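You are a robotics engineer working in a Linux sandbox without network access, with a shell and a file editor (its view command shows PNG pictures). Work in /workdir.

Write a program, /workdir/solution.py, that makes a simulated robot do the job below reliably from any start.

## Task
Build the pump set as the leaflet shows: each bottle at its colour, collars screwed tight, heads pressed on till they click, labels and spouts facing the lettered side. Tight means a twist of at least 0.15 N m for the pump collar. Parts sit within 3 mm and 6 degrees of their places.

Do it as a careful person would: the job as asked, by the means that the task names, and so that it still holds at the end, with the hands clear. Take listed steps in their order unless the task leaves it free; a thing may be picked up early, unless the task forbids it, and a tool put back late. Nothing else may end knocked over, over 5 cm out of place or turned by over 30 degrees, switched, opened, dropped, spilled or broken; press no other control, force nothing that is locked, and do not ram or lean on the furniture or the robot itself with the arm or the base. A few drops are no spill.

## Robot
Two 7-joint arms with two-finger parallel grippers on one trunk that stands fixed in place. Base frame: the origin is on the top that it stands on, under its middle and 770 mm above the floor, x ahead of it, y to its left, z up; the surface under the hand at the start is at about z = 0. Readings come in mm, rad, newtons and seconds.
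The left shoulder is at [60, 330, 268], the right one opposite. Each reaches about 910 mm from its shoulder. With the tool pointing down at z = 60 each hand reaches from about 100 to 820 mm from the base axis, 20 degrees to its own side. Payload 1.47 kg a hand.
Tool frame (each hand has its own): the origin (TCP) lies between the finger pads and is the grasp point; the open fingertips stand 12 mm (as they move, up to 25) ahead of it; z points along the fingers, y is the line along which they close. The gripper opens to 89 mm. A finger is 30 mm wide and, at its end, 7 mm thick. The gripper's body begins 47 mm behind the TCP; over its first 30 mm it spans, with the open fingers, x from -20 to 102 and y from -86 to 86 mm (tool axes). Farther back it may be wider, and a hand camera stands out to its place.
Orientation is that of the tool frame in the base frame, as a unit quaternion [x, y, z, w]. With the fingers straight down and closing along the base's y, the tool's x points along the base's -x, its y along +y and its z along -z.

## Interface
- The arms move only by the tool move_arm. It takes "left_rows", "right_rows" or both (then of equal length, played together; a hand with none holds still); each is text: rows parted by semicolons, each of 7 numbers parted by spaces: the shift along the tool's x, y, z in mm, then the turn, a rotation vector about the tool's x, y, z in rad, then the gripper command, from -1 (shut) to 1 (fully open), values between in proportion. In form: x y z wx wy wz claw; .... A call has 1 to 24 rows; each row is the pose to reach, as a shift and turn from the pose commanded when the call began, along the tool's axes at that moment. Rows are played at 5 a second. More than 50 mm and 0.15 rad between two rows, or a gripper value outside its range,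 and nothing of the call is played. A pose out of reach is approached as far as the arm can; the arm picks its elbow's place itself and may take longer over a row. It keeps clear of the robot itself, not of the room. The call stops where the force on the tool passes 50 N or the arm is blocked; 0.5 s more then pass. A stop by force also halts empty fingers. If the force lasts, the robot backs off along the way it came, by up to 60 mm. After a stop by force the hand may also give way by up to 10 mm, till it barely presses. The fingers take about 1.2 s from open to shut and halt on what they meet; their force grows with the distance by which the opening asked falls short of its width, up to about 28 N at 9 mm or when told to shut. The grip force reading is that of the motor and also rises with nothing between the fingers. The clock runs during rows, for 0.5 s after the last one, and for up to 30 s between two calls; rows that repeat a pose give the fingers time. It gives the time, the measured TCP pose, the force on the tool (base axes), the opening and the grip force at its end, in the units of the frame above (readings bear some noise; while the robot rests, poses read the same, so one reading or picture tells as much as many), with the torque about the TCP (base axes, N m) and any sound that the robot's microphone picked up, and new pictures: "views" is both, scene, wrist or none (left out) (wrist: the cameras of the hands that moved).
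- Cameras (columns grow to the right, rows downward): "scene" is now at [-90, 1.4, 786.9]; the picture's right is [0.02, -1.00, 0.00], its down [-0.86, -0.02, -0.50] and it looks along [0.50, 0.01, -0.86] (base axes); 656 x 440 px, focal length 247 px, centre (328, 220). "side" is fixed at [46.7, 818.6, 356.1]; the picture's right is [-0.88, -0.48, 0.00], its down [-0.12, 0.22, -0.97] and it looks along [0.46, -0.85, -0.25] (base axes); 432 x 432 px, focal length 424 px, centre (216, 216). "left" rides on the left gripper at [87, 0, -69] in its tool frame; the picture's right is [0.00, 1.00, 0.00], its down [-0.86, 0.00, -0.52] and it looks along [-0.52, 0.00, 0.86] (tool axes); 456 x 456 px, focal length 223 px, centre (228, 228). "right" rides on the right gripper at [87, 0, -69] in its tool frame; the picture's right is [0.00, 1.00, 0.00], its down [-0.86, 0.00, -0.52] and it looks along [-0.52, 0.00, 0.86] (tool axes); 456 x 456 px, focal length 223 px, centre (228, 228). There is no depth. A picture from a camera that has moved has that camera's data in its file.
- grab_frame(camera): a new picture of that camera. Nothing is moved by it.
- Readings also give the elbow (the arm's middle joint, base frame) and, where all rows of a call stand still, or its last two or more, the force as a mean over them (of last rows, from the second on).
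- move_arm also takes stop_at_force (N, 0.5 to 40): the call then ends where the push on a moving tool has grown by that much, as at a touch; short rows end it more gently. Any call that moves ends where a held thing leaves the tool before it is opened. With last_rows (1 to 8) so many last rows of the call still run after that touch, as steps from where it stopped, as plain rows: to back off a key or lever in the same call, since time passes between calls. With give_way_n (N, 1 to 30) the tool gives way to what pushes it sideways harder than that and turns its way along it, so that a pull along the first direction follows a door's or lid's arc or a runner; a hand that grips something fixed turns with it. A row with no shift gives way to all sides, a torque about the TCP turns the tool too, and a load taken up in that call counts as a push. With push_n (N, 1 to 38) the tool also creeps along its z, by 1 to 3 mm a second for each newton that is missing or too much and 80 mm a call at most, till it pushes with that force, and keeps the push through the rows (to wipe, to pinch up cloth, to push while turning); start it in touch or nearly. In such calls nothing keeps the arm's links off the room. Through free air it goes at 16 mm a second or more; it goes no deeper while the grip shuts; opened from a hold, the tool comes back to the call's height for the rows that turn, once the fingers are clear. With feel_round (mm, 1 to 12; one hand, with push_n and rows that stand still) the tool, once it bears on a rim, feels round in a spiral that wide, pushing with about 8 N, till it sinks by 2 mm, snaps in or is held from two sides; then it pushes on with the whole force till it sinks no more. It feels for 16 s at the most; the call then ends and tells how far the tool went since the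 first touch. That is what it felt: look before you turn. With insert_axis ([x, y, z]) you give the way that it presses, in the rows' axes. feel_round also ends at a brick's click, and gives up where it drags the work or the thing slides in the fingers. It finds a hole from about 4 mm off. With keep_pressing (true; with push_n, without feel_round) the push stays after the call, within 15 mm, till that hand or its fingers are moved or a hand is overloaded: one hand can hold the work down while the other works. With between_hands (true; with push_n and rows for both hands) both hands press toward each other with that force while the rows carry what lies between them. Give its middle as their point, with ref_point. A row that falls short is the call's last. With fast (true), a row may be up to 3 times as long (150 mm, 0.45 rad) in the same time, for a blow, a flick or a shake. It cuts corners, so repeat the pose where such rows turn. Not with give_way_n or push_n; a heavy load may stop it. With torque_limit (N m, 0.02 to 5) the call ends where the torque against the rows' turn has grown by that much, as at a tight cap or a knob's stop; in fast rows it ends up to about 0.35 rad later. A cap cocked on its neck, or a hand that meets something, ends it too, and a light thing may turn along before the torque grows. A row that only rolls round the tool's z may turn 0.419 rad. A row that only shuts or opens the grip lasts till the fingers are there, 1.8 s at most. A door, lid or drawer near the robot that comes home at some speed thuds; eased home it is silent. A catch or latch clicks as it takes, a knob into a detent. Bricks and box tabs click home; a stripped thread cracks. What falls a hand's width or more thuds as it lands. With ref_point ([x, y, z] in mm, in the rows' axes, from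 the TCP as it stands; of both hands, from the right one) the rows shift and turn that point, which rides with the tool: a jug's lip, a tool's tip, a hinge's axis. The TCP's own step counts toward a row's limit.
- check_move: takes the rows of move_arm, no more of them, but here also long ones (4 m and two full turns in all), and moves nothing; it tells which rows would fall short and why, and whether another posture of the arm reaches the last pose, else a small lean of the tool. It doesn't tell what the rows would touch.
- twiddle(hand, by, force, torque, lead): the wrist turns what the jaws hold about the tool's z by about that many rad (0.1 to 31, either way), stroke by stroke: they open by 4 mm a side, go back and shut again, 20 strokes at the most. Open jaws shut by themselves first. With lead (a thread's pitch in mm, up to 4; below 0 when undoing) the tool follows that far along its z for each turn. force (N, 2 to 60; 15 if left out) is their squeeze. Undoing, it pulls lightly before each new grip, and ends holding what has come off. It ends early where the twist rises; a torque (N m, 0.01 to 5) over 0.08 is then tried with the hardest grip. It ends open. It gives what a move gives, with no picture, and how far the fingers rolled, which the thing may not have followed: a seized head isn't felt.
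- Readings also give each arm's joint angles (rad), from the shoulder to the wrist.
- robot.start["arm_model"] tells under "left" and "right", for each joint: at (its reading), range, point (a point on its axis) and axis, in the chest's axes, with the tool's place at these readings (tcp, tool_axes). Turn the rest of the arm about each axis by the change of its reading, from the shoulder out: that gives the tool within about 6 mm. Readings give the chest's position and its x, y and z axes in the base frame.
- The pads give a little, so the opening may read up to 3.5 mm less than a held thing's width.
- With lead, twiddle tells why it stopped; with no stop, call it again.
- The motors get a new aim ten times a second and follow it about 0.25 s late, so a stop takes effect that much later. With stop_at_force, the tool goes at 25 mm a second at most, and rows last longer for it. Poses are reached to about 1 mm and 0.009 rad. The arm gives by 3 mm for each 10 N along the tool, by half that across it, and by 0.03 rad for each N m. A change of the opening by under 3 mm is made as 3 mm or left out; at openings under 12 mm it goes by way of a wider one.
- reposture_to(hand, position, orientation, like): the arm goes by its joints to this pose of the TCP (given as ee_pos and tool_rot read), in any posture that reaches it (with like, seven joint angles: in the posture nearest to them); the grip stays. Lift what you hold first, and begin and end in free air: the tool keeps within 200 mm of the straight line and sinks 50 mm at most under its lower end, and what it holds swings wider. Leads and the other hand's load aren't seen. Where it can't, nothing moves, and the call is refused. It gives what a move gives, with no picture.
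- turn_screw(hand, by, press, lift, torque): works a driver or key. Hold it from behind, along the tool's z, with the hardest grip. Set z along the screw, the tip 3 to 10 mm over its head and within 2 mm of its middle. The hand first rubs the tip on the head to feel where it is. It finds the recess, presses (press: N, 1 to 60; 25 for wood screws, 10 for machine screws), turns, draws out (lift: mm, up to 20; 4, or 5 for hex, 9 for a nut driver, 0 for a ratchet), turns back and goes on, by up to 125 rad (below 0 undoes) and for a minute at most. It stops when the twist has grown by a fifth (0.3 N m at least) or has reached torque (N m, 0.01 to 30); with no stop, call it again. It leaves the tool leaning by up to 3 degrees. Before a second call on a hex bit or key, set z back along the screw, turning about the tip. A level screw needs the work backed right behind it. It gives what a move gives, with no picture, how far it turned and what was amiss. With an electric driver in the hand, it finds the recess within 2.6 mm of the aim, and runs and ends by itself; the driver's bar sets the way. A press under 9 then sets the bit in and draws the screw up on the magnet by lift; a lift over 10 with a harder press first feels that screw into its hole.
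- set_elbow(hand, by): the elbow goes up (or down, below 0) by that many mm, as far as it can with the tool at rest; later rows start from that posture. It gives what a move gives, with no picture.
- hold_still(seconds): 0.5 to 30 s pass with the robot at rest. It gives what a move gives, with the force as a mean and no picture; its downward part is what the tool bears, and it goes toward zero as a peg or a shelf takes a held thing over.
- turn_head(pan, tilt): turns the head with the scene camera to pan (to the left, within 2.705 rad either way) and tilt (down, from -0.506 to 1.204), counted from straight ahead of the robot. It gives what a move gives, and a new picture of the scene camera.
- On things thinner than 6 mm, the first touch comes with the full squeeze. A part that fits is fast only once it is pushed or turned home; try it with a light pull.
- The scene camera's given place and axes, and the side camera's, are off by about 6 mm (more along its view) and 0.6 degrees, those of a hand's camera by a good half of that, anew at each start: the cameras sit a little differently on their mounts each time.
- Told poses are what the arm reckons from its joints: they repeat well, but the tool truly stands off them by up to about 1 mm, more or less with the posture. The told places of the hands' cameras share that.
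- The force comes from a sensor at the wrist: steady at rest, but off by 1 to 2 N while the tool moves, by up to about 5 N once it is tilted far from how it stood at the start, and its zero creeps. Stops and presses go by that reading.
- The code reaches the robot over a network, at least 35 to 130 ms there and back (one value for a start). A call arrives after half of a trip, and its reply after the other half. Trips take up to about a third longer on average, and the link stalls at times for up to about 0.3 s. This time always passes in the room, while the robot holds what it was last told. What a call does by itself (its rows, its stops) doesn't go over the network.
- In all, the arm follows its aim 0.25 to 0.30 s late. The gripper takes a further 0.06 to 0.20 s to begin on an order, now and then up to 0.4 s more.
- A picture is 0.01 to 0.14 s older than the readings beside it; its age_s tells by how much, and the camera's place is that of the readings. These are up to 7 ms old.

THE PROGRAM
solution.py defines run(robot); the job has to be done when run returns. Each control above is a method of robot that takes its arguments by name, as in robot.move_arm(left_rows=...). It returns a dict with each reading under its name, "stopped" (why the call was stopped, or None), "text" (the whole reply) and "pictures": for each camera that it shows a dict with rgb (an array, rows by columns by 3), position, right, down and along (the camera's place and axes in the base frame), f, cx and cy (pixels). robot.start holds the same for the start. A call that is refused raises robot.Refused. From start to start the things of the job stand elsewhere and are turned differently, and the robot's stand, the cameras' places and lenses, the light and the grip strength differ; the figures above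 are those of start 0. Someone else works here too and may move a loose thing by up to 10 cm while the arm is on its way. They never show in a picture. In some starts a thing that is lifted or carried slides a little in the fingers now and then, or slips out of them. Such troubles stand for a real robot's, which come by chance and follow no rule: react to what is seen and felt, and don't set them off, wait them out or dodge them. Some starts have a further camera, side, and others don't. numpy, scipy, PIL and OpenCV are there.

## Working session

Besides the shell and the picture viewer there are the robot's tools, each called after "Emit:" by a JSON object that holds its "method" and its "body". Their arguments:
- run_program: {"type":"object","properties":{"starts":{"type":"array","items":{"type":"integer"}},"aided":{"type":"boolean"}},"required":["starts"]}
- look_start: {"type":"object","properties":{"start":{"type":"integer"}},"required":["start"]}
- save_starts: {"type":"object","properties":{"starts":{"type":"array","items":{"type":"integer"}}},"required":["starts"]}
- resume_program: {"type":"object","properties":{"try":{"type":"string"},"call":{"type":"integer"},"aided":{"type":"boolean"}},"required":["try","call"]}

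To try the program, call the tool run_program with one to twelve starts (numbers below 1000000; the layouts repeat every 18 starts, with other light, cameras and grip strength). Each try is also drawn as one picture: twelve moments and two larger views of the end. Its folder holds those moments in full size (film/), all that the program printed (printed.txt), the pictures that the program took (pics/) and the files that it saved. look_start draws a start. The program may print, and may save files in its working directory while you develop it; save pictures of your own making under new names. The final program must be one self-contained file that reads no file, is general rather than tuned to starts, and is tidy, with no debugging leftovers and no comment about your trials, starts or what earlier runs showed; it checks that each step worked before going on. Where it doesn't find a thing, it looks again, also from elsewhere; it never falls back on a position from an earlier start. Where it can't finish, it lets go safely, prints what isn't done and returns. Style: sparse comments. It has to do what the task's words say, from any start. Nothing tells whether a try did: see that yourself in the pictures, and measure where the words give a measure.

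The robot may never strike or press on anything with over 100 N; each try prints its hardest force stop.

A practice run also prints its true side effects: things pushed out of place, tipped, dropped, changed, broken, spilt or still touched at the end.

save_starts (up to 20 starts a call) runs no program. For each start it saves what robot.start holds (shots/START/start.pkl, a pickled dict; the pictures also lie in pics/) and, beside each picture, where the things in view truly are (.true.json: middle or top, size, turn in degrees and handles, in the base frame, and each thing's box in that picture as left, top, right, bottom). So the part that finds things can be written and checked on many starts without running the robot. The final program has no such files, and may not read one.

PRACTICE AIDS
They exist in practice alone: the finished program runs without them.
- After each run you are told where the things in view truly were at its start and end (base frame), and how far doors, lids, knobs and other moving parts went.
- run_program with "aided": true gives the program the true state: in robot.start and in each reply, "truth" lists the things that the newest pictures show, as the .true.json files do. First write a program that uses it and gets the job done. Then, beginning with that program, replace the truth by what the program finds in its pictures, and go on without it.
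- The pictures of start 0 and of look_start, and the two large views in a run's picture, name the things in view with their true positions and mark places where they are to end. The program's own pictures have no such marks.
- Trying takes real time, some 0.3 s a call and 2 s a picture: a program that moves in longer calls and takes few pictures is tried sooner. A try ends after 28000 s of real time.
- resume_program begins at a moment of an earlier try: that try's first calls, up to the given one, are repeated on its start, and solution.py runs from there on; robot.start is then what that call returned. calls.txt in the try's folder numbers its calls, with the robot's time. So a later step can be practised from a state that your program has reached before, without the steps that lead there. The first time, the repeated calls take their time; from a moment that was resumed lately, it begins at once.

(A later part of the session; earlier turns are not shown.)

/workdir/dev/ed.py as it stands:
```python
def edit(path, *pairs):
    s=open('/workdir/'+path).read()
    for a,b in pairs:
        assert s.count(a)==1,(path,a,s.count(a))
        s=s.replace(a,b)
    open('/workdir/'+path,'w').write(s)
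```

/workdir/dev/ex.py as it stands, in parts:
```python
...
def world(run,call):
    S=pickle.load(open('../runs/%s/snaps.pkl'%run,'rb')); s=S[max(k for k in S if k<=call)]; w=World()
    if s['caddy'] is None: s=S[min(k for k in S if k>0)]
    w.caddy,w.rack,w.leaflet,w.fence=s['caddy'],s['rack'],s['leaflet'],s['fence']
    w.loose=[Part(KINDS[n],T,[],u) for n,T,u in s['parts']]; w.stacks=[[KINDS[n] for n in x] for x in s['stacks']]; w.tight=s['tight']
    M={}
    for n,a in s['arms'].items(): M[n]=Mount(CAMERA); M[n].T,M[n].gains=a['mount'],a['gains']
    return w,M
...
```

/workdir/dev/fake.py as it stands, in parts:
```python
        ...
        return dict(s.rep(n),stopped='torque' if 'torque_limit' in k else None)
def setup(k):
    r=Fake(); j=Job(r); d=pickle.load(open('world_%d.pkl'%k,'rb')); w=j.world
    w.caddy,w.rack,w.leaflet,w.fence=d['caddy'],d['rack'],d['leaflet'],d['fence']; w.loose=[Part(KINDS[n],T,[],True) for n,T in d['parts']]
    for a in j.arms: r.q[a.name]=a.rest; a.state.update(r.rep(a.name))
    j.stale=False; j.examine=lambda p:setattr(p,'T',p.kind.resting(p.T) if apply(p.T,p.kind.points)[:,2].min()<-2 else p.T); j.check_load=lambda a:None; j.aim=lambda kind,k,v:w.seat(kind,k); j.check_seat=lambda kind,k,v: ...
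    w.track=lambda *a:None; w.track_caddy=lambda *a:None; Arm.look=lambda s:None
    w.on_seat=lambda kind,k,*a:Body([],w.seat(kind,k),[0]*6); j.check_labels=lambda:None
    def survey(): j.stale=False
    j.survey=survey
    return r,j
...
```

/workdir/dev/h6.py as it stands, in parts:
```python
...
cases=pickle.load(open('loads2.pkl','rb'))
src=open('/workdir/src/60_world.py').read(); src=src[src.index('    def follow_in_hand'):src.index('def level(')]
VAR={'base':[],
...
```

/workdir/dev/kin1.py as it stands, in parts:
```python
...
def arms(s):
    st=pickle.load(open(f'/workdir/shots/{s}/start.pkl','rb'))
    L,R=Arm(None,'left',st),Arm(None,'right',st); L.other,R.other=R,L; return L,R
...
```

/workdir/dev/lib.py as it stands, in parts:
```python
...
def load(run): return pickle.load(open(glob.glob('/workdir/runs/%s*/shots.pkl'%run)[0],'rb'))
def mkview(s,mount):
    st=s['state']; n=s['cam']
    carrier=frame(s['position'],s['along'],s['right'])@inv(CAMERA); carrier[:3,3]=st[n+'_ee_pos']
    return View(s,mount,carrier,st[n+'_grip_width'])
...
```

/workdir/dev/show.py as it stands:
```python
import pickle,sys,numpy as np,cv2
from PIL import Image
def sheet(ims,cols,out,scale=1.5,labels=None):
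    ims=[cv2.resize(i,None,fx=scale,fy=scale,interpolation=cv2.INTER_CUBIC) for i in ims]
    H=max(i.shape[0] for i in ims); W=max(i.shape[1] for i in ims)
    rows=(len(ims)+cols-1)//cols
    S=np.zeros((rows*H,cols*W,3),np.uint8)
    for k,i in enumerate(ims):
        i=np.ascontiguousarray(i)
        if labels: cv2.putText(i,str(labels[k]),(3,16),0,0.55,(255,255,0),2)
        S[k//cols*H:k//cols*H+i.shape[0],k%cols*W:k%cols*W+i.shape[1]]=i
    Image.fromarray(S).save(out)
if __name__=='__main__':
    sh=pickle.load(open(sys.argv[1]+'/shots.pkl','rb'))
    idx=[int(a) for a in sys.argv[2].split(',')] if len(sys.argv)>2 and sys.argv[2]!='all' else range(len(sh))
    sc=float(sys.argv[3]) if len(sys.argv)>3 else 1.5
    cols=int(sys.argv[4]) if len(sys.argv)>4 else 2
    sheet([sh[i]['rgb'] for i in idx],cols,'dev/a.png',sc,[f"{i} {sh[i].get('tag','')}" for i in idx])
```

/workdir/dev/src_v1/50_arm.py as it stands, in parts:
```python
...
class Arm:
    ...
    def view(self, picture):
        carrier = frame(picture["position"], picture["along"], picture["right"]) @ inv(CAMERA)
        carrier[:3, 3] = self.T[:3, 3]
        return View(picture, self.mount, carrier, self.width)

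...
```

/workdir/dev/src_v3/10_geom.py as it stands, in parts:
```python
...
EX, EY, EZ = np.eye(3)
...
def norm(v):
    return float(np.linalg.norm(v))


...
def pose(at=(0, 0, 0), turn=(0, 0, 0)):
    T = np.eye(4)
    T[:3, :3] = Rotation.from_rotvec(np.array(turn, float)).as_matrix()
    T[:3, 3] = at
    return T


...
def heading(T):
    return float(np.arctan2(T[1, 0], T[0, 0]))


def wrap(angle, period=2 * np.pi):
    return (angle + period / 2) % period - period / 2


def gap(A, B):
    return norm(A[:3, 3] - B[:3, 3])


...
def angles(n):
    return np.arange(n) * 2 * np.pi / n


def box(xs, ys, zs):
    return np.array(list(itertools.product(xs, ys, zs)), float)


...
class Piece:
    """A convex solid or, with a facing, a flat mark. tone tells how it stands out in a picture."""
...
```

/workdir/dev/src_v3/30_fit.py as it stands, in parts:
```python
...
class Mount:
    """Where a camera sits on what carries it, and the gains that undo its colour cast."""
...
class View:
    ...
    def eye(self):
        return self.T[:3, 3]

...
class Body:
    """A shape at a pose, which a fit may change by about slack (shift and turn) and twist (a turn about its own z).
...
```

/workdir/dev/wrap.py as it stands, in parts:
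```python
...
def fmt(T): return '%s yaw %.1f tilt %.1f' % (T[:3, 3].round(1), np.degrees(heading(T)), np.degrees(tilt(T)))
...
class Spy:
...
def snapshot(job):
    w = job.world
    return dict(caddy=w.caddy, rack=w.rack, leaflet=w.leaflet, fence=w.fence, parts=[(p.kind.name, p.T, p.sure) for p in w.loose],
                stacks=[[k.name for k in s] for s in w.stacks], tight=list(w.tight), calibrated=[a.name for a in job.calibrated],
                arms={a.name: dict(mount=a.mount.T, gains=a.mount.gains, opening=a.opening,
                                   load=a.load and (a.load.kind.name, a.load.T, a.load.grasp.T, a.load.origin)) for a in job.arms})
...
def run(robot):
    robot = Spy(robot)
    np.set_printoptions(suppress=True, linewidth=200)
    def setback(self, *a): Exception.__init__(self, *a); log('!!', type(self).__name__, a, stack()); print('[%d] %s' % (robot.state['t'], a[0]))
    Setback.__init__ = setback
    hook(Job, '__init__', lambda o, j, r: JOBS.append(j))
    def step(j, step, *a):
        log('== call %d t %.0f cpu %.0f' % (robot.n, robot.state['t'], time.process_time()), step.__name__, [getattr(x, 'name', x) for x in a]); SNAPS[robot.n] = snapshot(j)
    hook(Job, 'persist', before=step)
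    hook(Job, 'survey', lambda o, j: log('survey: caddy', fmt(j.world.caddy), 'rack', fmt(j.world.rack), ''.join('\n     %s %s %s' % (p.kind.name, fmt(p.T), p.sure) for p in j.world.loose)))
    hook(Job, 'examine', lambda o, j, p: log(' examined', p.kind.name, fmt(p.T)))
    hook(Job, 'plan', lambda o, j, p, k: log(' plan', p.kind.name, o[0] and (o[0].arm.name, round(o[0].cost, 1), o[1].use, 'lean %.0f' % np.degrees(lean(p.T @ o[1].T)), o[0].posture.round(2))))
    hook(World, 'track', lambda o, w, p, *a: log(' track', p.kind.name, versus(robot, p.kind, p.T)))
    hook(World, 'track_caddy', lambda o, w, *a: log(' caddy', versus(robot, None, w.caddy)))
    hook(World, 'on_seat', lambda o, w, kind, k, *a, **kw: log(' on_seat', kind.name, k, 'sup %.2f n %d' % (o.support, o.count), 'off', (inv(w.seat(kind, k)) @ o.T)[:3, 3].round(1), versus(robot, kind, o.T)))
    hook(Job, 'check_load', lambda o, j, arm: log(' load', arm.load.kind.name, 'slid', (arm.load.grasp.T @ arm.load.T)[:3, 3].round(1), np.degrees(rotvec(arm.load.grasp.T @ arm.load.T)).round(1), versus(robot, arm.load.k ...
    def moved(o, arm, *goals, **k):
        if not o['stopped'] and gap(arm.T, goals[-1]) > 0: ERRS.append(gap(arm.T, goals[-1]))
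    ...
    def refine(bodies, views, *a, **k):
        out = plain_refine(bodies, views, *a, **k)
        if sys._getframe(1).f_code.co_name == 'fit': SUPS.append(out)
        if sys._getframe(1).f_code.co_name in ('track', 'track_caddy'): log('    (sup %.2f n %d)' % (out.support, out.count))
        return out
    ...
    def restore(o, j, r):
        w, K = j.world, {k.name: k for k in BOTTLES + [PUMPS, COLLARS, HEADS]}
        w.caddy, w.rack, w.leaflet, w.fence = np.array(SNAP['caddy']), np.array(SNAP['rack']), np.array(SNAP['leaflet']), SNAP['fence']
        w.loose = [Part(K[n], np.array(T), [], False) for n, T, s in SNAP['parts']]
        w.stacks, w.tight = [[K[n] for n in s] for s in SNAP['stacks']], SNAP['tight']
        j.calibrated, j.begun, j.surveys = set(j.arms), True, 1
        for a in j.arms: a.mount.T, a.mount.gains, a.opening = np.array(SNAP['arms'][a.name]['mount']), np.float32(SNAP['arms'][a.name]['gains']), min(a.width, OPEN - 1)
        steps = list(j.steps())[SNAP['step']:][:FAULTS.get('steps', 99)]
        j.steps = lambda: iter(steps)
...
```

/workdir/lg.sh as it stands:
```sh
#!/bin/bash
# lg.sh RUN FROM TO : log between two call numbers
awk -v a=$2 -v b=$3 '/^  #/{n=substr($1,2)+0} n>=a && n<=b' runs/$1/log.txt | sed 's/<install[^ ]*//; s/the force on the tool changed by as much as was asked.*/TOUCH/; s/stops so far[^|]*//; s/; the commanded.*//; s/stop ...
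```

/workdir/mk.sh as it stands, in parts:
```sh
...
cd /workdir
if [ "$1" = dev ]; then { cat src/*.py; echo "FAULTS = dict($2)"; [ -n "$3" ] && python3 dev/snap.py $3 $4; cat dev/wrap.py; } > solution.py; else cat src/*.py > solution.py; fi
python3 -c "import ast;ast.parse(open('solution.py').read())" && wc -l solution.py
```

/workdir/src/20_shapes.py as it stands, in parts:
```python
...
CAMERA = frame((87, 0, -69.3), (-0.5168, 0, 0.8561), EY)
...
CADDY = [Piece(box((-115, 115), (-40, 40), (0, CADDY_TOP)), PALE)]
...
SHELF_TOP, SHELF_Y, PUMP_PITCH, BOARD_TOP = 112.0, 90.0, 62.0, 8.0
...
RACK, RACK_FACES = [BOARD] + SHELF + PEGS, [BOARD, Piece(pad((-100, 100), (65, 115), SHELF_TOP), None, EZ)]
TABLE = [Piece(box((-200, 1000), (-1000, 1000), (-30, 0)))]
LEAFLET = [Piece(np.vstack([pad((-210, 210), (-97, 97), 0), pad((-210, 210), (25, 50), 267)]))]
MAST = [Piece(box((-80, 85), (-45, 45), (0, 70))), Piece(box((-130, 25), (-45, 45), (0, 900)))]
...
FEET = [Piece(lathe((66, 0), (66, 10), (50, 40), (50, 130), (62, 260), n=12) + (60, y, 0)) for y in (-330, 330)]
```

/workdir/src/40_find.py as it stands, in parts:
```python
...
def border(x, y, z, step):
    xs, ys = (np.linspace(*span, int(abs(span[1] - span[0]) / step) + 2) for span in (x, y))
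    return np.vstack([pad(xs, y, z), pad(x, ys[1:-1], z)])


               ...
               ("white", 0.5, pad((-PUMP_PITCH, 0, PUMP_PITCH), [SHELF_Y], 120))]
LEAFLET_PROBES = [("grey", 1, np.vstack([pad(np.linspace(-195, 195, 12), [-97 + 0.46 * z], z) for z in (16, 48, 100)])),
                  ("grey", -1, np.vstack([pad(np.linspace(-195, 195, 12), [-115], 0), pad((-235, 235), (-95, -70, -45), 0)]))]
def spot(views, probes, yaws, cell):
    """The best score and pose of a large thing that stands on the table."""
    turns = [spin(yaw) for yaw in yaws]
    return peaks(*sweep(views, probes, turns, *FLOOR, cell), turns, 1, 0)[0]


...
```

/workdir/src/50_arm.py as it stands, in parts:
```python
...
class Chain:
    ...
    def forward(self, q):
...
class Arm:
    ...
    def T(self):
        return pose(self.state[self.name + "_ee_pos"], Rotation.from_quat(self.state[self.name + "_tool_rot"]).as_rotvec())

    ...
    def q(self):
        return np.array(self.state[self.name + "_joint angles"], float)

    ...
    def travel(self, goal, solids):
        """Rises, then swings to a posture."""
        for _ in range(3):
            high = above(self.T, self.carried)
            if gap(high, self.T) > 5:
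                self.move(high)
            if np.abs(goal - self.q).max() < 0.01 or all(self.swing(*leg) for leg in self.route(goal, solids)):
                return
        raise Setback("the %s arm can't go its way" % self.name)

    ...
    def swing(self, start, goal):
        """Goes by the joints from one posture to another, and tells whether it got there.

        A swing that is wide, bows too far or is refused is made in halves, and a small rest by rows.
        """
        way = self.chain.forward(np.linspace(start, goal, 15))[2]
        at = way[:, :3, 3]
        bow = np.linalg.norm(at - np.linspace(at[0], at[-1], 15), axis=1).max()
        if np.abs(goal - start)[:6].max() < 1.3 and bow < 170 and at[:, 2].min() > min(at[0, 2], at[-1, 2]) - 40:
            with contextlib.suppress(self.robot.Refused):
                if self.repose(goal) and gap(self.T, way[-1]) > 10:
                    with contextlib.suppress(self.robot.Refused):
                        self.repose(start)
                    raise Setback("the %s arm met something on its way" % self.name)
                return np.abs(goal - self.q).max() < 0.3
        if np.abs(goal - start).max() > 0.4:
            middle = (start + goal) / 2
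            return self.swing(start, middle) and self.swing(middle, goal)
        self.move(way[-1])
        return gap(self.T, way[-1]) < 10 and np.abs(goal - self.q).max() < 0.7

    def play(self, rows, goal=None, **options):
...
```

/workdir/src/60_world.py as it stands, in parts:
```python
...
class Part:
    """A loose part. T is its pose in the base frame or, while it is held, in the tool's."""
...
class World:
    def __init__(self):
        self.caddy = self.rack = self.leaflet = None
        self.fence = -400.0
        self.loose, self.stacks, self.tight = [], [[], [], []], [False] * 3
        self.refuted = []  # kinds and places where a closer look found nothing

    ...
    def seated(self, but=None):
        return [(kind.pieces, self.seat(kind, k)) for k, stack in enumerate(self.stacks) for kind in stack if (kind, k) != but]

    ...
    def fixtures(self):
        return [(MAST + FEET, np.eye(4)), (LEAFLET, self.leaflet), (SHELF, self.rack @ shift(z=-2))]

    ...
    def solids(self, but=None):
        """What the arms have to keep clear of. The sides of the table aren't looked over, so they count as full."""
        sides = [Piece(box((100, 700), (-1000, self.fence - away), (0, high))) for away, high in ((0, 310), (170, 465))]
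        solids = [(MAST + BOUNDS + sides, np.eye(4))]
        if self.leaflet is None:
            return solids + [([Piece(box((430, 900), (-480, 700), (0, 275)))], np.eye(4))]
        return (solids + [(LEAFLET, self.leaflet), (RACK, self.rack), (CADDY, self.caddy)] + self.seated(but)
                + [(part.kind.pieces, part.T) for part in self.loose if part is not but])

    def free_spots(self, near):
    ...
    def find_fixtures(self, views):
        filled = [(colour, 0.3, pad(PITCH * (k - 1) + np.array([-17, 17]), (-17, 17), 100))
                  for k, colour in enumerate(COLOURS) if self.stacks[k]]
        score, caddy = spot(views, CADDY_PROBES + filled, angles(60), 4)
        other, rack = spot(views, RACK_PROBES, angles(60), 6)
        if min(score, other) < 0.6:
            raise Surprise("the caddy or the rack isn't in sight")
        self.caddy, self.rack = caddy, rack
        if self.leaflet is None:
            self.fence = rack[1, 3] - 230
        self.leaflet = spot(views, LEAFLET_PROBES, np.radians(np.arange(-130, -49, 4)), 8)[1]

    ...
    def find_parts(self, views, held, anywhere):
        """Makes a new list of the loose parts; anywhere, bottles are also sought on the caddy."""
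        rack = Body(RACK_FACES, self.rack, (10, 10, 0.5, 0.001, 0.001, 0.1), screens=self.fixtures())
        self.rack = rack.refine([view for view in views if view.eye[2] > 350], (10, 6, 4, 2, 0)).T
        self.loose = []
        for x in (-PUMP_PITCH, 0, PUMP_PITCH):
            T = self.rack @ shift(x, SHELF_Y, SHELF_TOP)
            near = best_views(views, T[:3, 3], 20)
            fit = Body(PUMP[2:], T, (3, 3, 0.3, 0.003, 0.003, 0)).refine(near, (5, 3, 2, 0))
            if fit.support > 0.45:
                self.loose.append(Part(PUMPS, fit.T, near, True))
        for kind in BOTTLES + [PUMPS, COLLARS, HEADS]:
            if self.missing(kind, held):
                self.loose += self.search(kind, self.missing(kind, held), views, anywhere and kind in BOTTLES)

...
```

```bash
cd /workdir; ./lg.sh 035_start101 722 760 190 | grep -v "shot\|repo\|peek"; ./lg.sh 035_start101 815 821 190 | grep -v "shot\|repo\|peek";  ./lg.sh 035_start101 875 881 190 | grep -v "shot\|repo\|peek"; ./lg.sh 035_start101 600 609 190; cd dev; python3 ex.py 035_start101 head 332,258,10:$(grep "shot" ../runs/035_start101/log.txt | awk '{n=substr($1,2)+0} n>800 && n<821 {printf "%s,",$3}' | sed 's/,$//' | cut -d, -f1-3)
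```

```text
 examined head [ 250.7 -125.7    9.4] yaw -120.7 tilt 76.0
 plan head ('right', np.float64(12.6), 'to get it out of a tight spot', 'lean 14', array([ 0.71, -0.47, -0.01,  2.45,  0.13,  1.37, -1.16]))
  #723 [1151.8] r mv travel<go<pick<fetch p[239.3, -129.4, 225.6] w36.4 F[-1, 0, 0]  
 track head [ 236.1 -115.7    9. ] err [ 0.1 -0.7  1. ] yaw -120.4/-124.0 tilt 76.1/75.0
  #726 [1154.5] r mv reach<pick<fetch p[258.1, -125.8, 84.6] w31.2 F[-1, 0, 0]  
 track head [ 236.  -115.2    9. ] err [ 0.  -0.2  1. ] yaw -120.9/-124.0 tilt 76.1/75.0
  #728 [1155.6] r mv take<pick<fetch p[253.6, -126.2, 67.8] w31.2 F[-1, 0, 0]  
  #729 [1157.3] r mv take<pick<fetch p[246.8, -127.6, 41.0] w31.2 F[-1, 0, 0] {'stop': 6} 
  #730 [1158.7] r mv grip<take<pick<fetch p[246.8, -127.7, 41.0] w22.4 F[-1, 0, 0]  
  #731 [1160.5] r mv pick<fetch p[257.6, -126.4, 88.6] w22.4 F[-1, 0, 0]  
  #732 [1162.2] r mv travel<go<put_down p[257.3, -127.1, 236.8] w22.4 F[-2, 0, 0]  
  #734 [1167.9] r mv put_down p[315.4, 264.1, 80.4] w22.4 F[-1, 0, 0]  
  #735 [1170.2] r mv put_down p[315.8, 264.4, 48.5] w22.4 F[-1, 0, 0] {'stop': 3} stopped in row 9 (right hand): TOUCH
  #736 [1171.4] r mv grip<let_go<put_down p[315.8, 264.4, 48.4] w31.6 F[-1, 0, 0]  
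  #737 [1173.0] r mv let_go<put_down p[308.9, 254.7, 91.3] w31.6 F[-1, 0, 0]  
!! Setback ('the head lies awkwardly',) install
 examined head [315.2 257.6   4. ] yaw 86.7 tilt 27.3
 plan head ('left', np.float64(0.8), 'to put it in its place', 'lean 27', array([-0.05, -0.31, -0.  ,  2.33,  0.27,  1.52, -0.24]))
  #752 [1198.8] l mv travel<go<pick<fetch p[319.9, 270.0, 226.5] w36.4 F[0, 0, 0]  
 track head [332.8 258.5   9.6] err [ 0.8  0.5 -0.4] yaw 87.0/92.0 tilt 27.4/38.0
  #755 [1203.3] l mv reach<pick<fetch p[344.9, 280.1, 75.4] w36.4 F[0, 0, 0]  
 track head [331.8 258.4   9.6] err [-0.2  0.4 -0.4] yaw 86.1/92.0 tilt 27.4/38.0
  #757 [1204.4] l mv take<pick<fetch p[338.0, 275.4, 60.6] w36.4 F[0, 0, 0]  
  #758 [1206.2] l mv take<pick<fetch p[330.3, 269.4, 42.3] w36.4 F[-1, 0, 1] {'stop': 6} stopped in row 5 (left hand): TOUCH
  #759 [1207.7] l mv grip<let_go<take<pick<fetch<instal p[330.4, 269.6, 42.3] w36.4 F[-2, 0, 3]  
  #760 [1209.3] l mv let_go<take<pick<fetch p[346.2, 282.8, 81.2] w36.4 F[0, -1, -1]  
!! Surprise ("the head wasn't taken",) take<pick<fetch
 track head [332.4 259.1  10.9] err [0.4 1.1 0.9] yaw 91.4/92.0 tilt 37.7/38.0
  #816 [1297.3] l mv reach<pick<fetch p[336.6, 296.6, 75.5] w36.8 F[0, 0, -1]  
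 track head [331.8 259.   10.6] err [-0.2  1.   0.6] yaw 90.8/92.0 tilt 38.0/38.0
  #818 [1298.4] l mv take<pick<fetch p[334.6, 287.9, 60.7] w36.8 F[0, -1, 0]  
  #819 [1300.2] l mv take<pick<fetch p[330.9, 278.3, 43.4] w36.8 F[-1, -1, 1] {'stop': 6} stopped in row 5 (left hand): TOUCH
  #820 [1301.0] l mv grip<let_go<take<pick<fetch<instal p[331.1, 278.5, 43.4] w36.8 F[-1, 0, 0]  
  #821 [1302.6] l mv let_go<take<pick<fetch p[338.5, 300.1, 81.6] w36.8 F[0, 0, 0]  
!! Surprise ("the head wasn't taken",) take<pick<fetch
 track head [332.  258.   10.5] err [-0.  -0.   0.5] yaw 91.9/92.0 tilt 39.0/38.0
  #876 [1390.2] l mv reach<pick<fetch p[325.0, 295.7, 74.6] w37.2 F[0, 0, 0]  
 track head [331.9 258.   10.3] err [-0.1  0.   0.3] yaw 92.0/92.0 tilt 39.2/38.0
  #878 [1391.3] l mv take<pick<fetch p[325.7, 287.4, 59.7] w37.2 F[0, 0, 0]  
  #879 [1393.0] l mv take<pick<fetch p[327.5, 276.7, 41.7] w37.2 F[0, -1, 1] {'stop': 6} stopped in row 5 (left hand): TOUCH
  #880 [1393.8] l mv grip<let_go<take<pick<fetch<instal p[327.5, 276.6, 42.0] w37.2 F[0, 0, 0]  
  #881 [1395.4] l mv let_go<take<pick<fetch p[324.3, 299.4, 80.9] w37.2 F[0, 0, -1]  
!! Surprise ("the head wasn't taken",) take<pick<fetch
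  #600 [958.2] r repo swing<travel<go<peek<circle<survey p[237.4, 117.0, 230.4] w88.8 F[-1, 0, 0]  
   POSTURE off [1.19 0.04 0.   1.99 0.   1.12 1.6 ] [-0.29  0.    0.29  0.   -0.01 -0.    0.01]
  #601 [959.0] r mv peek<circle<survey p[237.9, 116.9, 230.7] w88.8 F[-1, 0, 0]  
  #602 shot 135 right peek<circle<survey
  #603 [961.8] r repo swing<travel<go<peek<circle<survey p[237.6, 117.3, 230.8] w88.8 F[-1, 0, 0]  
   POSTURE off [ 1.19  0.04 -0.    1.99  0.    1.12  0.  ] [-0.34  0.    0.34  0.   -0.01 -0.    0.01]
  #604 [962.9] r repo swing<travel<go<peek<circle<survey p[237.7, 117.2, 230.8] w88.8 F[-1, 0, 0]  
   POSTURE off [ 1.19  0.04 -0.    1.99  0.    1.12  0.  ] [-0.34  0.    0.34  0.   -0.01 -0.    0.01]
  #605 [964.0] r repo swing<travel<go<peek<circle<survey p[237.7, 117.2, 230.8] w88.8 F[-1, 0, 0]  
   POSTURE off [ 1.19  0.04 -0.    1.99  0.    1.12  0.  ] [-0.34  0.    0.34  0.   -0.01 -0.    0.01]
!! Setback ("the right arm can't go its way",) travel<go<peek<circle<survey
  #606 [966.7] r repo swing<travel<go<peek<circle<survey p[237.6, 117.1, 230.5] w88.8 F[-1, 0, 0]  
   POSTURE off [ 1.19  0.04 -0.    1.99  0.    1.12 -1.6 ] [-0.39  0.    0.39  0.   -0.02 -0.    0.01]
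  #607 [967.9] r repo swing<travel<go<peek<circle<survey p[237.7, 117.1, 230.5] w88.8 F[-1, 0, 0]  
   POSTURE off [ 1.19  0.04 -0.    1.99  0.    1.12 -1.6 ] [-0.38  0.    0.39  0.   -0.02 -0.    0.01]
  #608 [969.1] r repo swing<travel<go<peek<circle<survey p[237.7, 117.1, 230.5] w88.8 F[-1, 0, 0]  
   POSTURE off [ 1.19  0.04 -0.    1.99  0.    1.12 -1.6 ] [-0.38  0.    0.39  0.   -0.02 -0.    0.01]
!! Setback ("the right arm can't go its way",) travel<go<peek<circle<survey
  #609 [971.2] r repo swing<travel<go<peek<circle<survey p[238.3, 117.3, 231.5] w88.8 F[-1, 0, 0]  
sup 0.72 n 183 merit 1.49 [319.4 259.9  16.1] [314.9 255.3   6.7] yaw 90.4 tilt 34.4
[([332.0, 258.0, 10.0], 92.0, 38), ([313.0, 128.0, 160.0], 178.0, 2), ([387.0, 126.0, 160.0], 178.0, 1)]
```

View /tmp/ex.png

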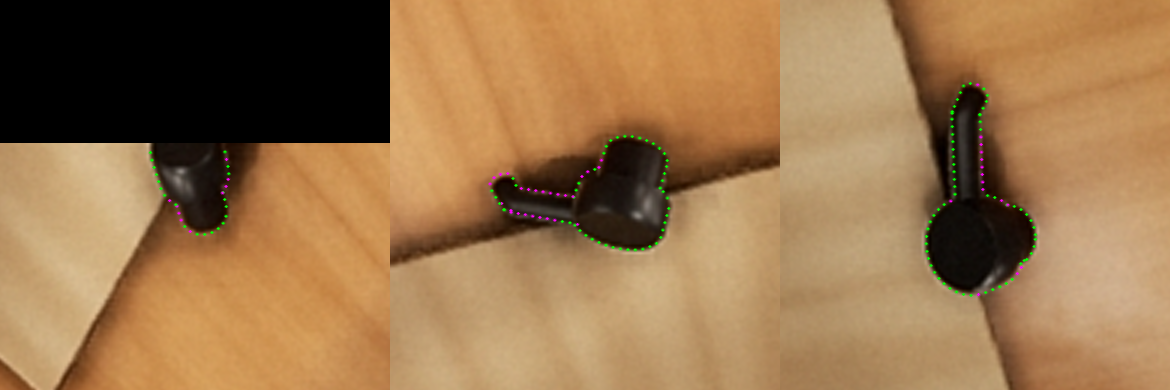

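```bash
cd /workdir/dev; export OMP_NUM_THREADS=1 OPENBLAS_NUM_THREADS=1; python3 - <<'E'
import pickle,glob
seen=set()
for r in sorted(glob.glob('../runs/0[23][2-5]_*/shots.pkl')):
    k=int(r.split('start')[1].split('/')[0])%18
    if k in seen: continue
    S=pickle.load(open(r,'rb'))
    for s in S:
        t=[t for t in s['truth'] or [] if t['name']=='bottle board']
        if t: print(k,{a:b for a,b in t[0].items() if a in('centre','size','yaw')}); seen.add(k); break
E
```

```text
7 {'centre': [320.0, 341.0, 4.0], 'size': [100.0, 270.0, 8.0], 'yaw': -83.0}
8 {'centre': [367.0, 332.0, 4.0], 'size': [100.0, 270.0, 8.0], 'yaw': -87.0}
11 {'centre': [360.0, 317.0, 4.0], 'size': [100.0, 270.0, 8.0], 'yaw': -90.0}
12 {'centre': [343.0, 335.0, 4.0], 'size': [100.0, 270.0, 8.0], 'yaw': -84.0}
16 {'centre': [354.0, 398.0, 4.0], 'size': [100.0, 270.0, 8.0], 'yaw': -93.0}
17 {'centre': [310.0, 382.0, 4.0], 'size': [100.0, 270.0, 8.0], 'yaw': -78.0}
3 {'centre': [322.0, 291.0, 4.0], 'size': [100.0, 270.0, 8.0], 'yaw': -88.0}
6 {'centre': [314.0, 280.0, 4.0], 'size': [100.0, 270.0, 8.0], 'yaw': -80.0}
10 {'centre': [349.0, 350.0, 4.0], 'size': [100.0, 270.0, 8.0], 'yaw': -93.0}
13 {'centre': [264.0, 392.0, 4.0], 'size': [100.0, 270.0, 8.0], 'yaw': -87.0}
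14 {'centre': [366.0, 222.0, 4.0], 'size': [100.0, 270.0, 8.0], 'yaw': -87.0}
15 {'centre': [338.0, 332.0, 4.0], 'size': [100.0, 270.0, 8.0], 'yaw': -99.0}
0 {'centre': [339.0, 332.0, 4.0], 'size': [100.0, 270.0, 8.0], 'yaw': -99.0}
1 {'centre': [375.0, 272.0, 4.0], 'size': [100.0, 270.0, 8.0], 'yaw': -90.0}
2 {'centre': [305.0, 380.0, 4.0], 'size': [100.0, 270.0, 8.0], 'yaw': -90.0}
4 {'centre': [325.0, 301.0, 4.0], 'size': [100.0, 270.0, 8.0], 'yaw': -90.0}
5 {'centre': [361.0, 250.0, 4.0], 'size': [100.0, 270.0, 8.0], 'yaw': -87.0}
9 {'centre': [381.0, 246.0, 4.0], 'size': [100.0, 270.0, 8.0], 'yaw': -86.0}
```

```bash
cd /workdir/dev; export OMP_NUM_THREADS=1 OPENBLAS_NUM_THREADS=1; cat > t1.py <<'E'
from lib import *
TRAY=[Piece(box((-50,50),(-135,135),(0,BOARD_TOP)))]
TRAY_PROBES=[("board",1,border((-42,42),(-127,127),8,25)),("board",-1,border((-60,60),(-145,145),4,25))]
for run in sorted(glob.glob('/workdir/runs/0[23][2-5]_*/snaps.pkl'))[int(sys.argv[1])::2]:
    run=run[:-10]; SN=pickle.load(open(run+'/snaps.pkl','rb')); S=pickle.load(open(run+'/shots.pkl','rb')); keys=sorted(SN)
    if len(keys)<2: continue
    sn=SN[keys[1]]; M={}
    for n,a in sn['arms'].items(): M[n]=Mount(CAMERA); M[n].gains=a['gains']
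    shots=list(itertools.takewhile(lambda s:'survey' in s['tag'],S)); views=[mkview(s,M[s['cam']]) for s in shots]
    t=[t for s in shots for t in (s['truth'] or []) if t['name']=='bottle board']
    if not t: continue
    t0=time.time(); high=[v for v in views if v.eye[2]>350]; sc,T=spot(high,TRAY_PROBES,angles(72)[:36],4); t1=time.time()
    for n,a in sn['arms'].items(): M[n].T=a['mount']
    f=Body(TRAY,T,(10,10,.5,.001,.001,.1),screens=[(MAST+FEET,np.eye(4))]).refine(high,(10,6,4,2,0))
    def err(T): return (T[:2,3]-t[0]['centre'][:2]).round(), round(np.degrees(wrap(heading(T)-np.radians(t[0]['yaw']),np.pi)),1)
    print(run.split('/')[-1],'%.2f'%sc,*err(T),'sup %.2f'%f.support,*err(f.T),'%.1fs'%(t1-t0),flush=True)
E
(python3 t1.py 0 > /tmp/r0.txt 2>&1 &  python3 t1.py 1 > /tmp/r1.txt 2>&1; wait); paste /tmp/r0.txt /tmp/r1.txt
```

```text
023_start43 0.51 [0. 3.] -2.0 sup 0.63 [-1.  2.] -0.6 0.4s	023_start44 0.39 [1. 0.] 2.0 sup 0.45 [-1.  1.] -0.4 0.3s
023_start47 0.37 [ 0. -1.] 0.0 sup 0.50 [0. 1.] 0.5 0.4s	023_start48 0.31 [1. 1.] -1.0 sup 0.57 [-0.  3.] -0.0 0.4s
023_start52 0.39 [-2.  2.] 3.0 sup 0.67 [-0. -0.] 0.5 0.4s	023_start53 0.50 [-2.  2.] -2.0 sup 0.65 [-1. -0.] -0.3 0.4s
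024_start57 0.41 [2. 1.] 3.0 sup 0.50 [1. 3.] 1.5 0.3s	024_start60 0.45 [2. 0.] 0.0 sup 0.67 [-0.  1.] -0.3 0.3s
024_start64 0.37 [-1.  2.] 3.0 sup 0.48 [0. 5.] -0.1 0.3s	024_start67 0.31 [0. 0.] 2.0 sup 0.64 [-0.  1.] -0.6 0.3s
024_start68 0.46 [2. 2.] 2.0 sup 0.61 [ 1. -0.] -0.5 0.3s	024_start69 0.42 [-2.  0.] -1.0 sup 0.67 [-1.  0.] -0.0 0.3s
032_start60 0.45 [2. 0.] 0.0 sup 0.72 [-0.  1.] -0.1 0.3s	032_start75 0.36 [2. 1.] 3.0 sup 0.58 [0. 2.] 1.4 0.3s
032_start78 0.37 [-2.  0.] 0.0 sup 0.68 [0. 1.] -0.5 0.3s	032_start82 0.33 [-1.  2.] -2.0 sup 0.53 [0. 3.] -0.1 0.3s
032_start85 0.31 [0. 0.] 2.0 sup 0.57 [-1. -0.] -0.7 0.3s	032_start87 0.41 [-6.  0.] -1.0 sup 0.73 [-0.  1.] 0.2 0.3s
033_start103 0.42 [0. 0.] 2.0 sup 0.56 [ 1. -0.] -0.7 0.3s	033_start60 0.45 [2. 0.] 0.0 sup 0.73 [-0.  1.] -0.2 0.3s
033_start85 0.32 [-4.  0.] 2.0 sup 0.52 [-1.  0.] -1.1 0.3s	033_start96 0.53 [-2.  0.] 0.0 sup 0.70 [-1.  0.] 0.1 0.3s
034_start103 0.42 [0. 0.] 2.0 sup 0.57 [1. 0.] -1.0 0.3s	034_start90 0.35 [-3.  0.] -1.0 sup 0.67 [-1.  0.] 0.4 0.3s
034_start91 0.37 [1. 0.] 0.0 sup 0.56 [1. 2.] 0.4 0.3s	034_start92 0.38 [-1.  0.] 0.0 sup 0.63 [-0. -0.] 0.2 0.3s
034_start94 0.40 [-1.  3.] 0.0 sup 0.56 [-0.  2.] -0.9 0.3s	034_start95 0.32 [3. 2.] 2.0 sup 0.56 [1. 2.] 1.5 0.3s
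035_start101 0.35 [-4.  3.] 0.0 sup 0.59 [0. 1.] 0.2 0.3s	035_start102 0.33 [1. 1.] -1.0 sup 0.58 [-2.  6.] 0.1 0.3s
035_start104 0.49 [-2.  2.] 2.0 sup 0.59 [1. 1.] -0.3 0.3s	035_start92 0.37 [-1.  0.] 0.0 sup 0.70 [ 0. -0.] 0.2 0.3s
035_start98 0.38 [1. 0.] 2.0 sup 0.52 [-1. -1.] 0.3 0.3s	035_start99 0.41 [3. 2.] 1.0 sup 0.64 [2. 3.] -0.2 0.3s
```

```bash
cd /workdir/dev; export OMP_NUM_THREADS=1 OPENBLAS_NUM_THREADS=1; python3 - <<'E'
from ed import edit
edit('src/20_shapes.py',
('''TABLE = [''','''TRAY = [Piece(box((-50, 50), (-135, 135), (0, BOARD_TOP)))]
TABLE = ['''))
edit('src/40_find.py',
('''LEAFLET_PROBES = [''','''TRAY_PROBES = [("board", 1, border((-42, 42), (-127, 127), 8, 25)), ("board", -1, border((-60, 60), (-145, 145), 4, 25))]
LEAFLET_PROBES = ['''))
edit('src/60_world.py',
('self.caddy = self.rack = self.leaflet = None','self.caddy = self.rack = self.tray = self.leaflet = None'),
('''        return (solids + [(LEAFLET, self.leaflet), (RACK, self.rack), (CADDY, self.caddy)] + self.seated(but)
                + [(part.kind.pieces, part.T) for part in self.loose if part is not but])
''','''        solids += [(LEAFLET, self.leaflet), (RACK, self.rack), (TRAY, self.tray), (CADDY, self.caddy)]
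        return solids + self.seated(but) + [(part.kind.pieces, part.T) for part in self.loose if part is not but]
'''),
('''        self.caddy, self.rack = caddy, rack
''','''        self.caddy, self.rack, self.tray = caddy, rack, spot(views, TRAY_PROBES, angles(72)[:36], 4)[1]
'''),
('''        rack = Body(RACK_FACES, self.rack, (10, 10, 0.5, 0.001, 0.001, 0.1), screens=self.fixtures())
        self.rack = rack.refine([view for view in views if view.eye[2] > 350], (10, 6, 4, 2, 0)).T
        self.loose = []
''','''        high, slack = [view for view in views if view.eye[2] > 350], (10, 10, 0.5, 0.001, 0.001, 0.1)
        self.rack, self.tray = [Body(pieces, T, slack, screens=self.fixtures()).refine(high, (10, 6, 4, 2, 0)).T
                                for pieces, T in ((RACK_FACES, self.rack), (TRAY, self.tray))]
        self.loose = []
'''))
edit('src/50_arm.py',
('''            if np.abs(goal - self.q).max() < 0.01 or all(''','''            if np.abs(goal - self.q).max() < 0.01 or all('''),
('''                return np.abs(goal - self.q).max() < 0.3
''','''                return self.stray(goal) < 80
'''),
('''        return gap(self.T, way[-1]) < 10 and np.abs(goal - self.q).max() < 0.7
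''','''        return gap(self.T, way[-1]) < 10 and self.stray(goal) < 160

    def stray(self, posture):
        """How far the joints are from where that posture has them, in mm."""
        here, there = self.chain.forward(np.array([self.q, posture]))[0]
        return np.linalg.norm(here - there, axis=1).max()
'''))
edit('dev/wrap.py',("return dict(caddy=w.caddy,","return dict(tray=w.tray, caddy=w.caddy,"),
("        w.loose = [Part(K[n]","        w.tray = np.array(SNAP['tray'])\n        w.loose = [Part(K[n]"),
("'rack', fmt(j.world.rack),","'rack', fmt(j.world.rack), 'tray', fmt(j.world.tray),"))
edit('dev/fake.py',("    for a in j.arms: r.q","    x,y,a=TRAYS[k]; w.tray=pose((x,y,0),np.radians(a)*EZ)\n    for a in j.arms: r.q"),
("def setup(k):","TRAYS={7:(320,341,-83),8:(367,332,-87),11:(360,317,-90),12:(343,335,-84),16:(354,398,-93),17:(310,382,-78),3:(322,291,-88),6:(314,280,-80),10:(349,350,-93),13:(264,392,-87),14:(366,222,-87),15:(338,332,-99),0:(339,332,-99),1:(375,272,-90),2:(305,380,-90),4:(325,301,-90),5:(361,250,-87),9:(381,246,-86)}\ndef setup(k):"))
edit('dev/ex.py',("    M={}\n","    x,y,a=TRAYS[int(run.split('start')[1])%18]; w.tray=pose((x,y,0),np.radians(a)*EZ)\n    M={}\n"))
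E
python3 - <<'E'
from fake import *
r,j=setup(0); a=j.arms[0]; q=a.rest
print(a.chain.points.round(), a.chain.low, a.chain.high)
for d in ((0,0,0,0,np.pi,-2*q[5],np.pi),(0,0,0,0,0,0,1),(.3,0,-.3,0,0,0,0)): print(a.stray(q+d))
E
(python3 fake.py 0,1,2,3,4,5,6,7,8 > /tmp/r0.txt 2>&1 &  python3 fake.py 9,10,11,12,13,14,15,16,17 > /tmp/r1.txt 2>&1; wait); cat /tmp/r0.txt /tmp/r1.txt
```

```text
[[ 60. 330. 268.]
 [ 60. 330. 268.]
 [  8. 422. 541.]
 [ 47. 392. 559.]
 [316. 169. 600.]
 [316. 169. 600.]
 [373. 119. 503.]] [-3.05433 -2.02458 -3.05433 -0.05236 -3.05433 -1.65806 -3.05433] [3.05433 2.05949 3.05433 3.15905 3.05433 3.10669 3.05433]
152.0845365294176
0.0
75.67898532533125
0 14s 251 tL0.7>0.1 pL0.1>0.5 oLg6.1>1.6>1.0 dR0.1>0.3 dR0.1>0.3 dR0.1>0.5 cR0.7>0.3 cR0.8>0.5 cR2.4>0.9 hL1.3>0.2 hL0.6>0.3 hRg5.5>1.5>0.6
1 13s 234 tL0.2>0.3 pL0.3>0.1 oL0.9>0.4 dR0.5>0.2 dR0.1>0.3 dR0.1>0.8 cR0.4>0.1 cR0.6>0.4 cR0.6>0.7 hR1.3>0.4 hR0.1>0.7 hRg5.9>2.5>0.6
2 15s 257 tL0.8>0.3 pL0.2>0.2 oL3.1>1.0 dL0.9>0.1 dR0.5>0.4 dR0.1>0.4 cR1.7>0.8 cR0.5>0.4 cR2.8>0.9 hL1.2>0.2 hR3.0>0.7 hRg5.9>3.2>0.9
3 13s 235 tL0.9>0.4 pL0.1>0.3 oL2.2>0.5 dR0.5>0.2 dR0.1>0.3 dR0.1>0.4 cR1.1>0.2 cR4.9>0.9 cR1.8>0.6 hR2.1>0.3 hL1.5>0.1 hR2.5>0.6
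4 15s 260 tL0.5>0.4 pL0.1>0.2 oL2.4>0.3 dR0.5>0.1 dR0.1>0.3 dR0.1>0.4 cR0.2>0.2 cR0.6>0.4 cR0.9>0.7 hL1.0>0.5 hR2.6>0.4 hRx13.6 FAIL(the head lies awkwardly) hRg4.8>4.4>1.4
5 12s 221 tL0.5>0.2 pL0.1>0.5 oL2.1>0.3 dR0.5>0.2 dR0.1>0.2 dR0.1>0.2 cR0.2>0.3 cR3.9>0.6 cR1.6>0.6 hR1.2>0.5 hR1.7>0.2 hL1.3>0.2
6 13s 244 tL1.2>0.3 pL0.2>0.2 oLg6.0>1.3>0.5 dR0.1>0.3 dR0.1>0.2 dR0.1>0.2 cR1.6>0.4 cR1.7>0.4 cR0.5>0.3 hR2.3>0.5 hR2.8>0.3 hR2.2>0.3
7 16s 256 tL0.9>0.4 pLg4.1>1.5>1.0 oL3.8>0.7 dL0.5>0.4 dR0.5>0.4 dR0.1>0.5 cL1.5>0.4 cL2.2>0.5 cL1.1>0.3 hR2.4>0.7 hR3.0>1.0 hRg4.4>2.1>0.6
8 12s 223 tL0.2>0.1 pL0.8>0.6 oL2.6>0.3 dR0.5>0.1 dR0.1>0.1 dR0.1>0.2 cR0.2>0.2 cR3.4>0.5 cR0.7>0.2 hR0.6>0.2 hR1.2>0.2 hR1.9>0.3
9 13s 256 tL0.2>0.4 pL0.1>0.2 oLg5.2>2.2>1.8 dR0.1>0.3 dR0.1>0.2 dR0.1>0.2 cR0.9>0.2 cR2.7>0.4 cR1.8>0.4 hR1.8>0.2 hRg5.8>2.9>0.7 hRg9.5>2.1>0.7
10 14s 247 tL0.9>0.1 pL0.2>0.3 oL2.6>0.3 dR0.5>0.3 dR0.1>0.3 dR0.1>1.1 cR1.3>0.4 cR2.3>0.6 cR0.7>1.1 hL1.3>0.2 hL0.7>0.3 hRg7.3>2.5>1.3
11 15s 261 tL0.1>0.1 pL0.1>0.4 oL2.3>1.1 dR0.5>0.4 dR0.1>0.4 dR0.1>0.5 cR1.2>0.6 cR0.6>0.5 cR4.1>1.1 hR2.1>0.6 hL1.1>0.2 hRx13.2 FAIL(the head lies awkwardly) hRg4.7>5.2>2.4
12 15s 257 tL1.0>0.4 pL0.1>0.1 oL3.0>0.3 dR0.5>1.2 dR0.1>0.5 dR0.1>0.3 cR0.9>0.9 cL0.4>0.1 cL0.9>0.2 hL0.6>0.2 hR2.3>0.6 hRx13.1 FAIL(the head lies awkwardly) hLg5.2>4.2>1.5
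    short left [13.60289072] [[ 0.6 -0.3  0.2  2.6 -3.  -0.8 -2.2]] ['roll', 'tighten']
13 16s 251 tL2.4>0.9 pL1.0>1.0 oL3.2>2.4 dL0.5>0.4 dL0.5>1.4 dL1.3>2.0 cR3.4>1.3 cL2.4>0.7 cR1.3>2.5 hR3.8>1.5 hR0.5>0.8 hR1.7>1.4
14 13s 237 tL0.1>0.2 pL0.1>0.5 oLg5.8>2.0>1.1 dR0.1>0.4 dR0.1>0.3 dR0.1>0.3 cR0.5>0.4 cR0.2>0.2 cR1.2>0.2 hR2.5>0.5 hR1.3>0.4 hR3.2>0.6
15 14s 243 tL0.1>0.1 pLg4.2>2.7>1.9 oL3.0>0.3 dR0.5>0.6 dR0.1>0.3 dR0.1>0.3 cR0.1>0.6 cR3.1>0.6 cR3.9>0.6 hR0.9>0.7 hR1.8>0.3 hRg4.2>3.6>1.4
16 13s 222 tL0.1>0.2 pL0.3>0.3 oL1.9>0.7 dL0.6>0.3 dR0.5>0.7 dR0.1>0.4 cR0.0>1.4 cL1.2>0.5 cR8.5>1.0 hR0.1>1.7 hR0.1>0.6 hR1.0>0.4
17 12s 231 tL0.8>0.7 pL0.1>0.4 oLg6.0>2.0>1.2 dR0.1>0.4 dR0.1>0.5 dR0.1>1.2 cR0.9>0.4 cR0.6>0.5 cR1.5>0.9 hL2.6>0.4 hL0.5>0.3 hL0.5>0.2
```

```bash
cd /workdir; awk '/^  #/{n=$1} /^!!|^\*\*/{print n,$0}' runs/035_start98/log.txt | cut -c1-130; awk '/^  #/{n=$1} /^!!|^\*\*/{print n,$0}' runs/035_start99/log.txt | cut -c1-130; grep -A14 "injected drop" runs/035_start98/log.txt | head -16 | cut -c1-200; grep "load orange" runs/035_start98/log.txt -B1 | cut -c1-200
```

```text
#114 ** injected label
#123 ** injected drop of orange bottle [240. 334. 118.]
#129 !! Surprise ("the left hand doesn't get where it should",) reach<insert<install
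#173 !! Surprise ("the left hand doesn't get where it should",) reach<insert<install
#218 !! Surprise ("the left hand doesn't get where it should",) reach<insert<install
#264 !! Setback ("the orange bottle can't be brought to its place as it is held",) insert<install
#293 ** injected drop of orange bottle [305. 152. 110.]
#499 ** injected askew [np.float64(0.15)]
#70 ** injected caddy
#73 !! Surprise ('the caddy has moved',) track_caddy<aim<insert<install
#87 !! Surprise ('the teal bottle slipped from the fingers',) swing<travel<park<go<peek<survey
#108 !! Surprise ('no teal bottle is in sight',) fetch<install
#163 ** injected label
#226 !! Surprise ('the orange bottle has moved',) track<pick<fetch<install
#294 ** injected drop of orange bottle [330.  10. 324.]
#306 !! Setback ("the orange bottle wasn't taken over",) hand_over<install
#308 !! Surprise ('the orange bottle slipped from the fingers',) swing<travel<go<hand_over<install
#395 !! Setback ("the teal bottle's label faces another way",) check_labels
#466 ** injected drop of pump [329. -23. 259.]
#469 !! Surprise ('the pump slipped from the fingers',) lower<insert<install
#656 ** injected askew [np.float64(1.0)]
** injected drop of orange bottle [240. 334. 118.]
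  #126 [220.4] l move travel<go<insert<install p[239.8, 333.3, 290.0] w50.4 F[0, 0, -1]  
  #127 [222.9] l repo swing<travel<go<insert<install p[275.8, 0.1, 290.1] w50.4 F[0, 0, -1]  
  #128 shot 30 left check_load<insert<install
    first 0.81 kept of 78
 load orange bottle slid [-0.  0.  0.] [0. 0. 0.] [277.4   0.2 256.1] err [-20.6   0.2  20.1] yaw -178.8/100.0 tilt 0.1/8.0
    (sup 0.95 n 218)
 caddy [350.8   1.7  20.7] err [-0.2 -0.3  0.7] yaw -178.8/-179.0 tilt 0.1/0.0
  #129 [230.3] l move reach<insert<install p[276.0, 0.2, 154.0] w50.4 F[0, 0, 0] {'stop_at_force': 8} stopped in row 6 (left hand): the force on the tool changed by as much as was asked; the commanded
!! Surprise ("the left hand doesn't get where it should",) reach<insert<install
  #130 [231.8] l move travel<go<peek<survey p[275.9, 0.8, 289.4] w50.4 F[0, 0, -2]  
  #131 [234.7] l repo swing<travel<go<peek<survey p[381.3, 126.1, 330.0] w50.4 F[-1, 0, -1]  
  #132 [235.5] l move peek<survey p[381.2, 125.9, 330.3] w50.4 F[0, 0, -1]  
  #133 shot 31 left peek<survey
  #134 [238.9] l repo swing<travel<go<peek<survey p[271.4, 226.3, 330.4] w50.4 F[0, 0, -1]  
--
    first 0.81 kept of 78
 load orange bottle slid [-0.  0.  0.] [0. 0. 0.] [277.4   0.2 256.1] err [-20.6   0.2  20.1] yaw -178.8/100.0 tilt 0.1/8.0
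--
    first 0.25 kept of 81
 load orange bottle slid [-0.  0.  0.] [0. 0. 0.] [277.8   0.1 256.4] err [-21.2   2.1  23.4] yaw -179.0/96.0 tilt 0.0/10.0
--
    first 0.21 kept of 81
 load orange bottle slid [-0.  0.  0.] [0. 0. 0.] [278.1   0.2 255.8] err [-20.9   1.2  23.8] yaw -179.1/93.0 tilt 0.2/10.0
--
    first 0.20 best 0.84 n 219 of 81
 load orange bottle slid [ -1.8   0.5 -20.7] [ 0.1  0.2 -0.1] [280.    0.2 235.9] err [ 1.  -0.8  0.9] yaw -179.1/-179.0 tilt 0.2/0.0
--
    first 0.84 best 0.84 n 218 of 77
 load orange bottle slid [ -1.2  -0.  -20.8] [-0.2  0.  -0. ] [277.2  -1.  105.2] err [ 1.2 -0.   1.2] yaw -178.9/-179.0 tilt 0.2/0.0
```

```bash
cd /workdir/dev; export OMP_NUM_THREADS=1 OPENBLAS_NUM_THREADS=1; ../lg.sh 035_start99 84 150 170 | grep -v "shot\|repo\|peek<\|collar\|pump\|head"; python3 - <<'E'
import pickle
S=pickle.load(open('../runs/035_start99/shots.pkl','rb'))
for i,s in enumerate(S):
    if 85<s['call']<150: print(i,s['call'],s['cam'],s['tag'][:20],[(t['centre'],t['yaw'],t['tilt']) for t in s['truth'] if 'teal' in t['name']])
E
../lg.sh 035_start101 240 259 170 | grep -v "shot\|repo\|peek<\|collar\|pump\|head"
```

```text
21 91 right peek<survey [([230.0, 474.0, 56.0], -159.0, 0)]
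22 94 right peek<survey [([230.0, 474.0, 56.0], -159.0, 0)]
23 97 right peek<survey [([230.0, 474.0, 56.0], -159.0, 0)]
24 100 right peek<circle<survey [([230.0, 474.0, 56.0], -159.0, 0)]
25 104 right peek<circle<survey [([230.0, 474.0, 56.0], -159.0, 0)]
26 108 right peek<circle<survey [([230.0, 474.0, 56.0], -159.0, 0)]
27 116 left peek<survey [([230.0, 474.0, 56.0], -159.0, 0)]
28 119 left peek<survey [([230.0, 474.0, 56.0], -159.0, 0)]
29 122 left peek<survey [([230.0, 474.0, 56.0], -159.0, 0)]
30 125 left peek<survey [([230.0, 474.0, 56.0], -159.0, 0)]
31 129 right peek<survey [([230.0, 474.0, 56.0], -159.0, 0)]
32 132 right peek<survey [([230.0, 474.0, 56.0], -159.0, 0)]
33 135 right peek<survey [([230.0, 474.0, 56.0], -159.0, 0)]
34 138 right peek<survey [([230.0, 474.0, 56.0], -159.0, 0)]
35 141 right peek<circle<survey [([230.0, 474.0, 56.0], -159.0, 0)]
36 145 right peek<circle<survey [([230.0, 474.0, 56.0], -159.0, 0)]
37 149 right peek<circle<survey [([230.0, 474.0, 56.0], -159.0, 0)]awk: fatal: cannot open file `runs/035_start99/log.txt' for reading: No such file or directory
awk: fatal: cannot open file `runs/035_start101/log.txt' for reading: No such file or directory
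```

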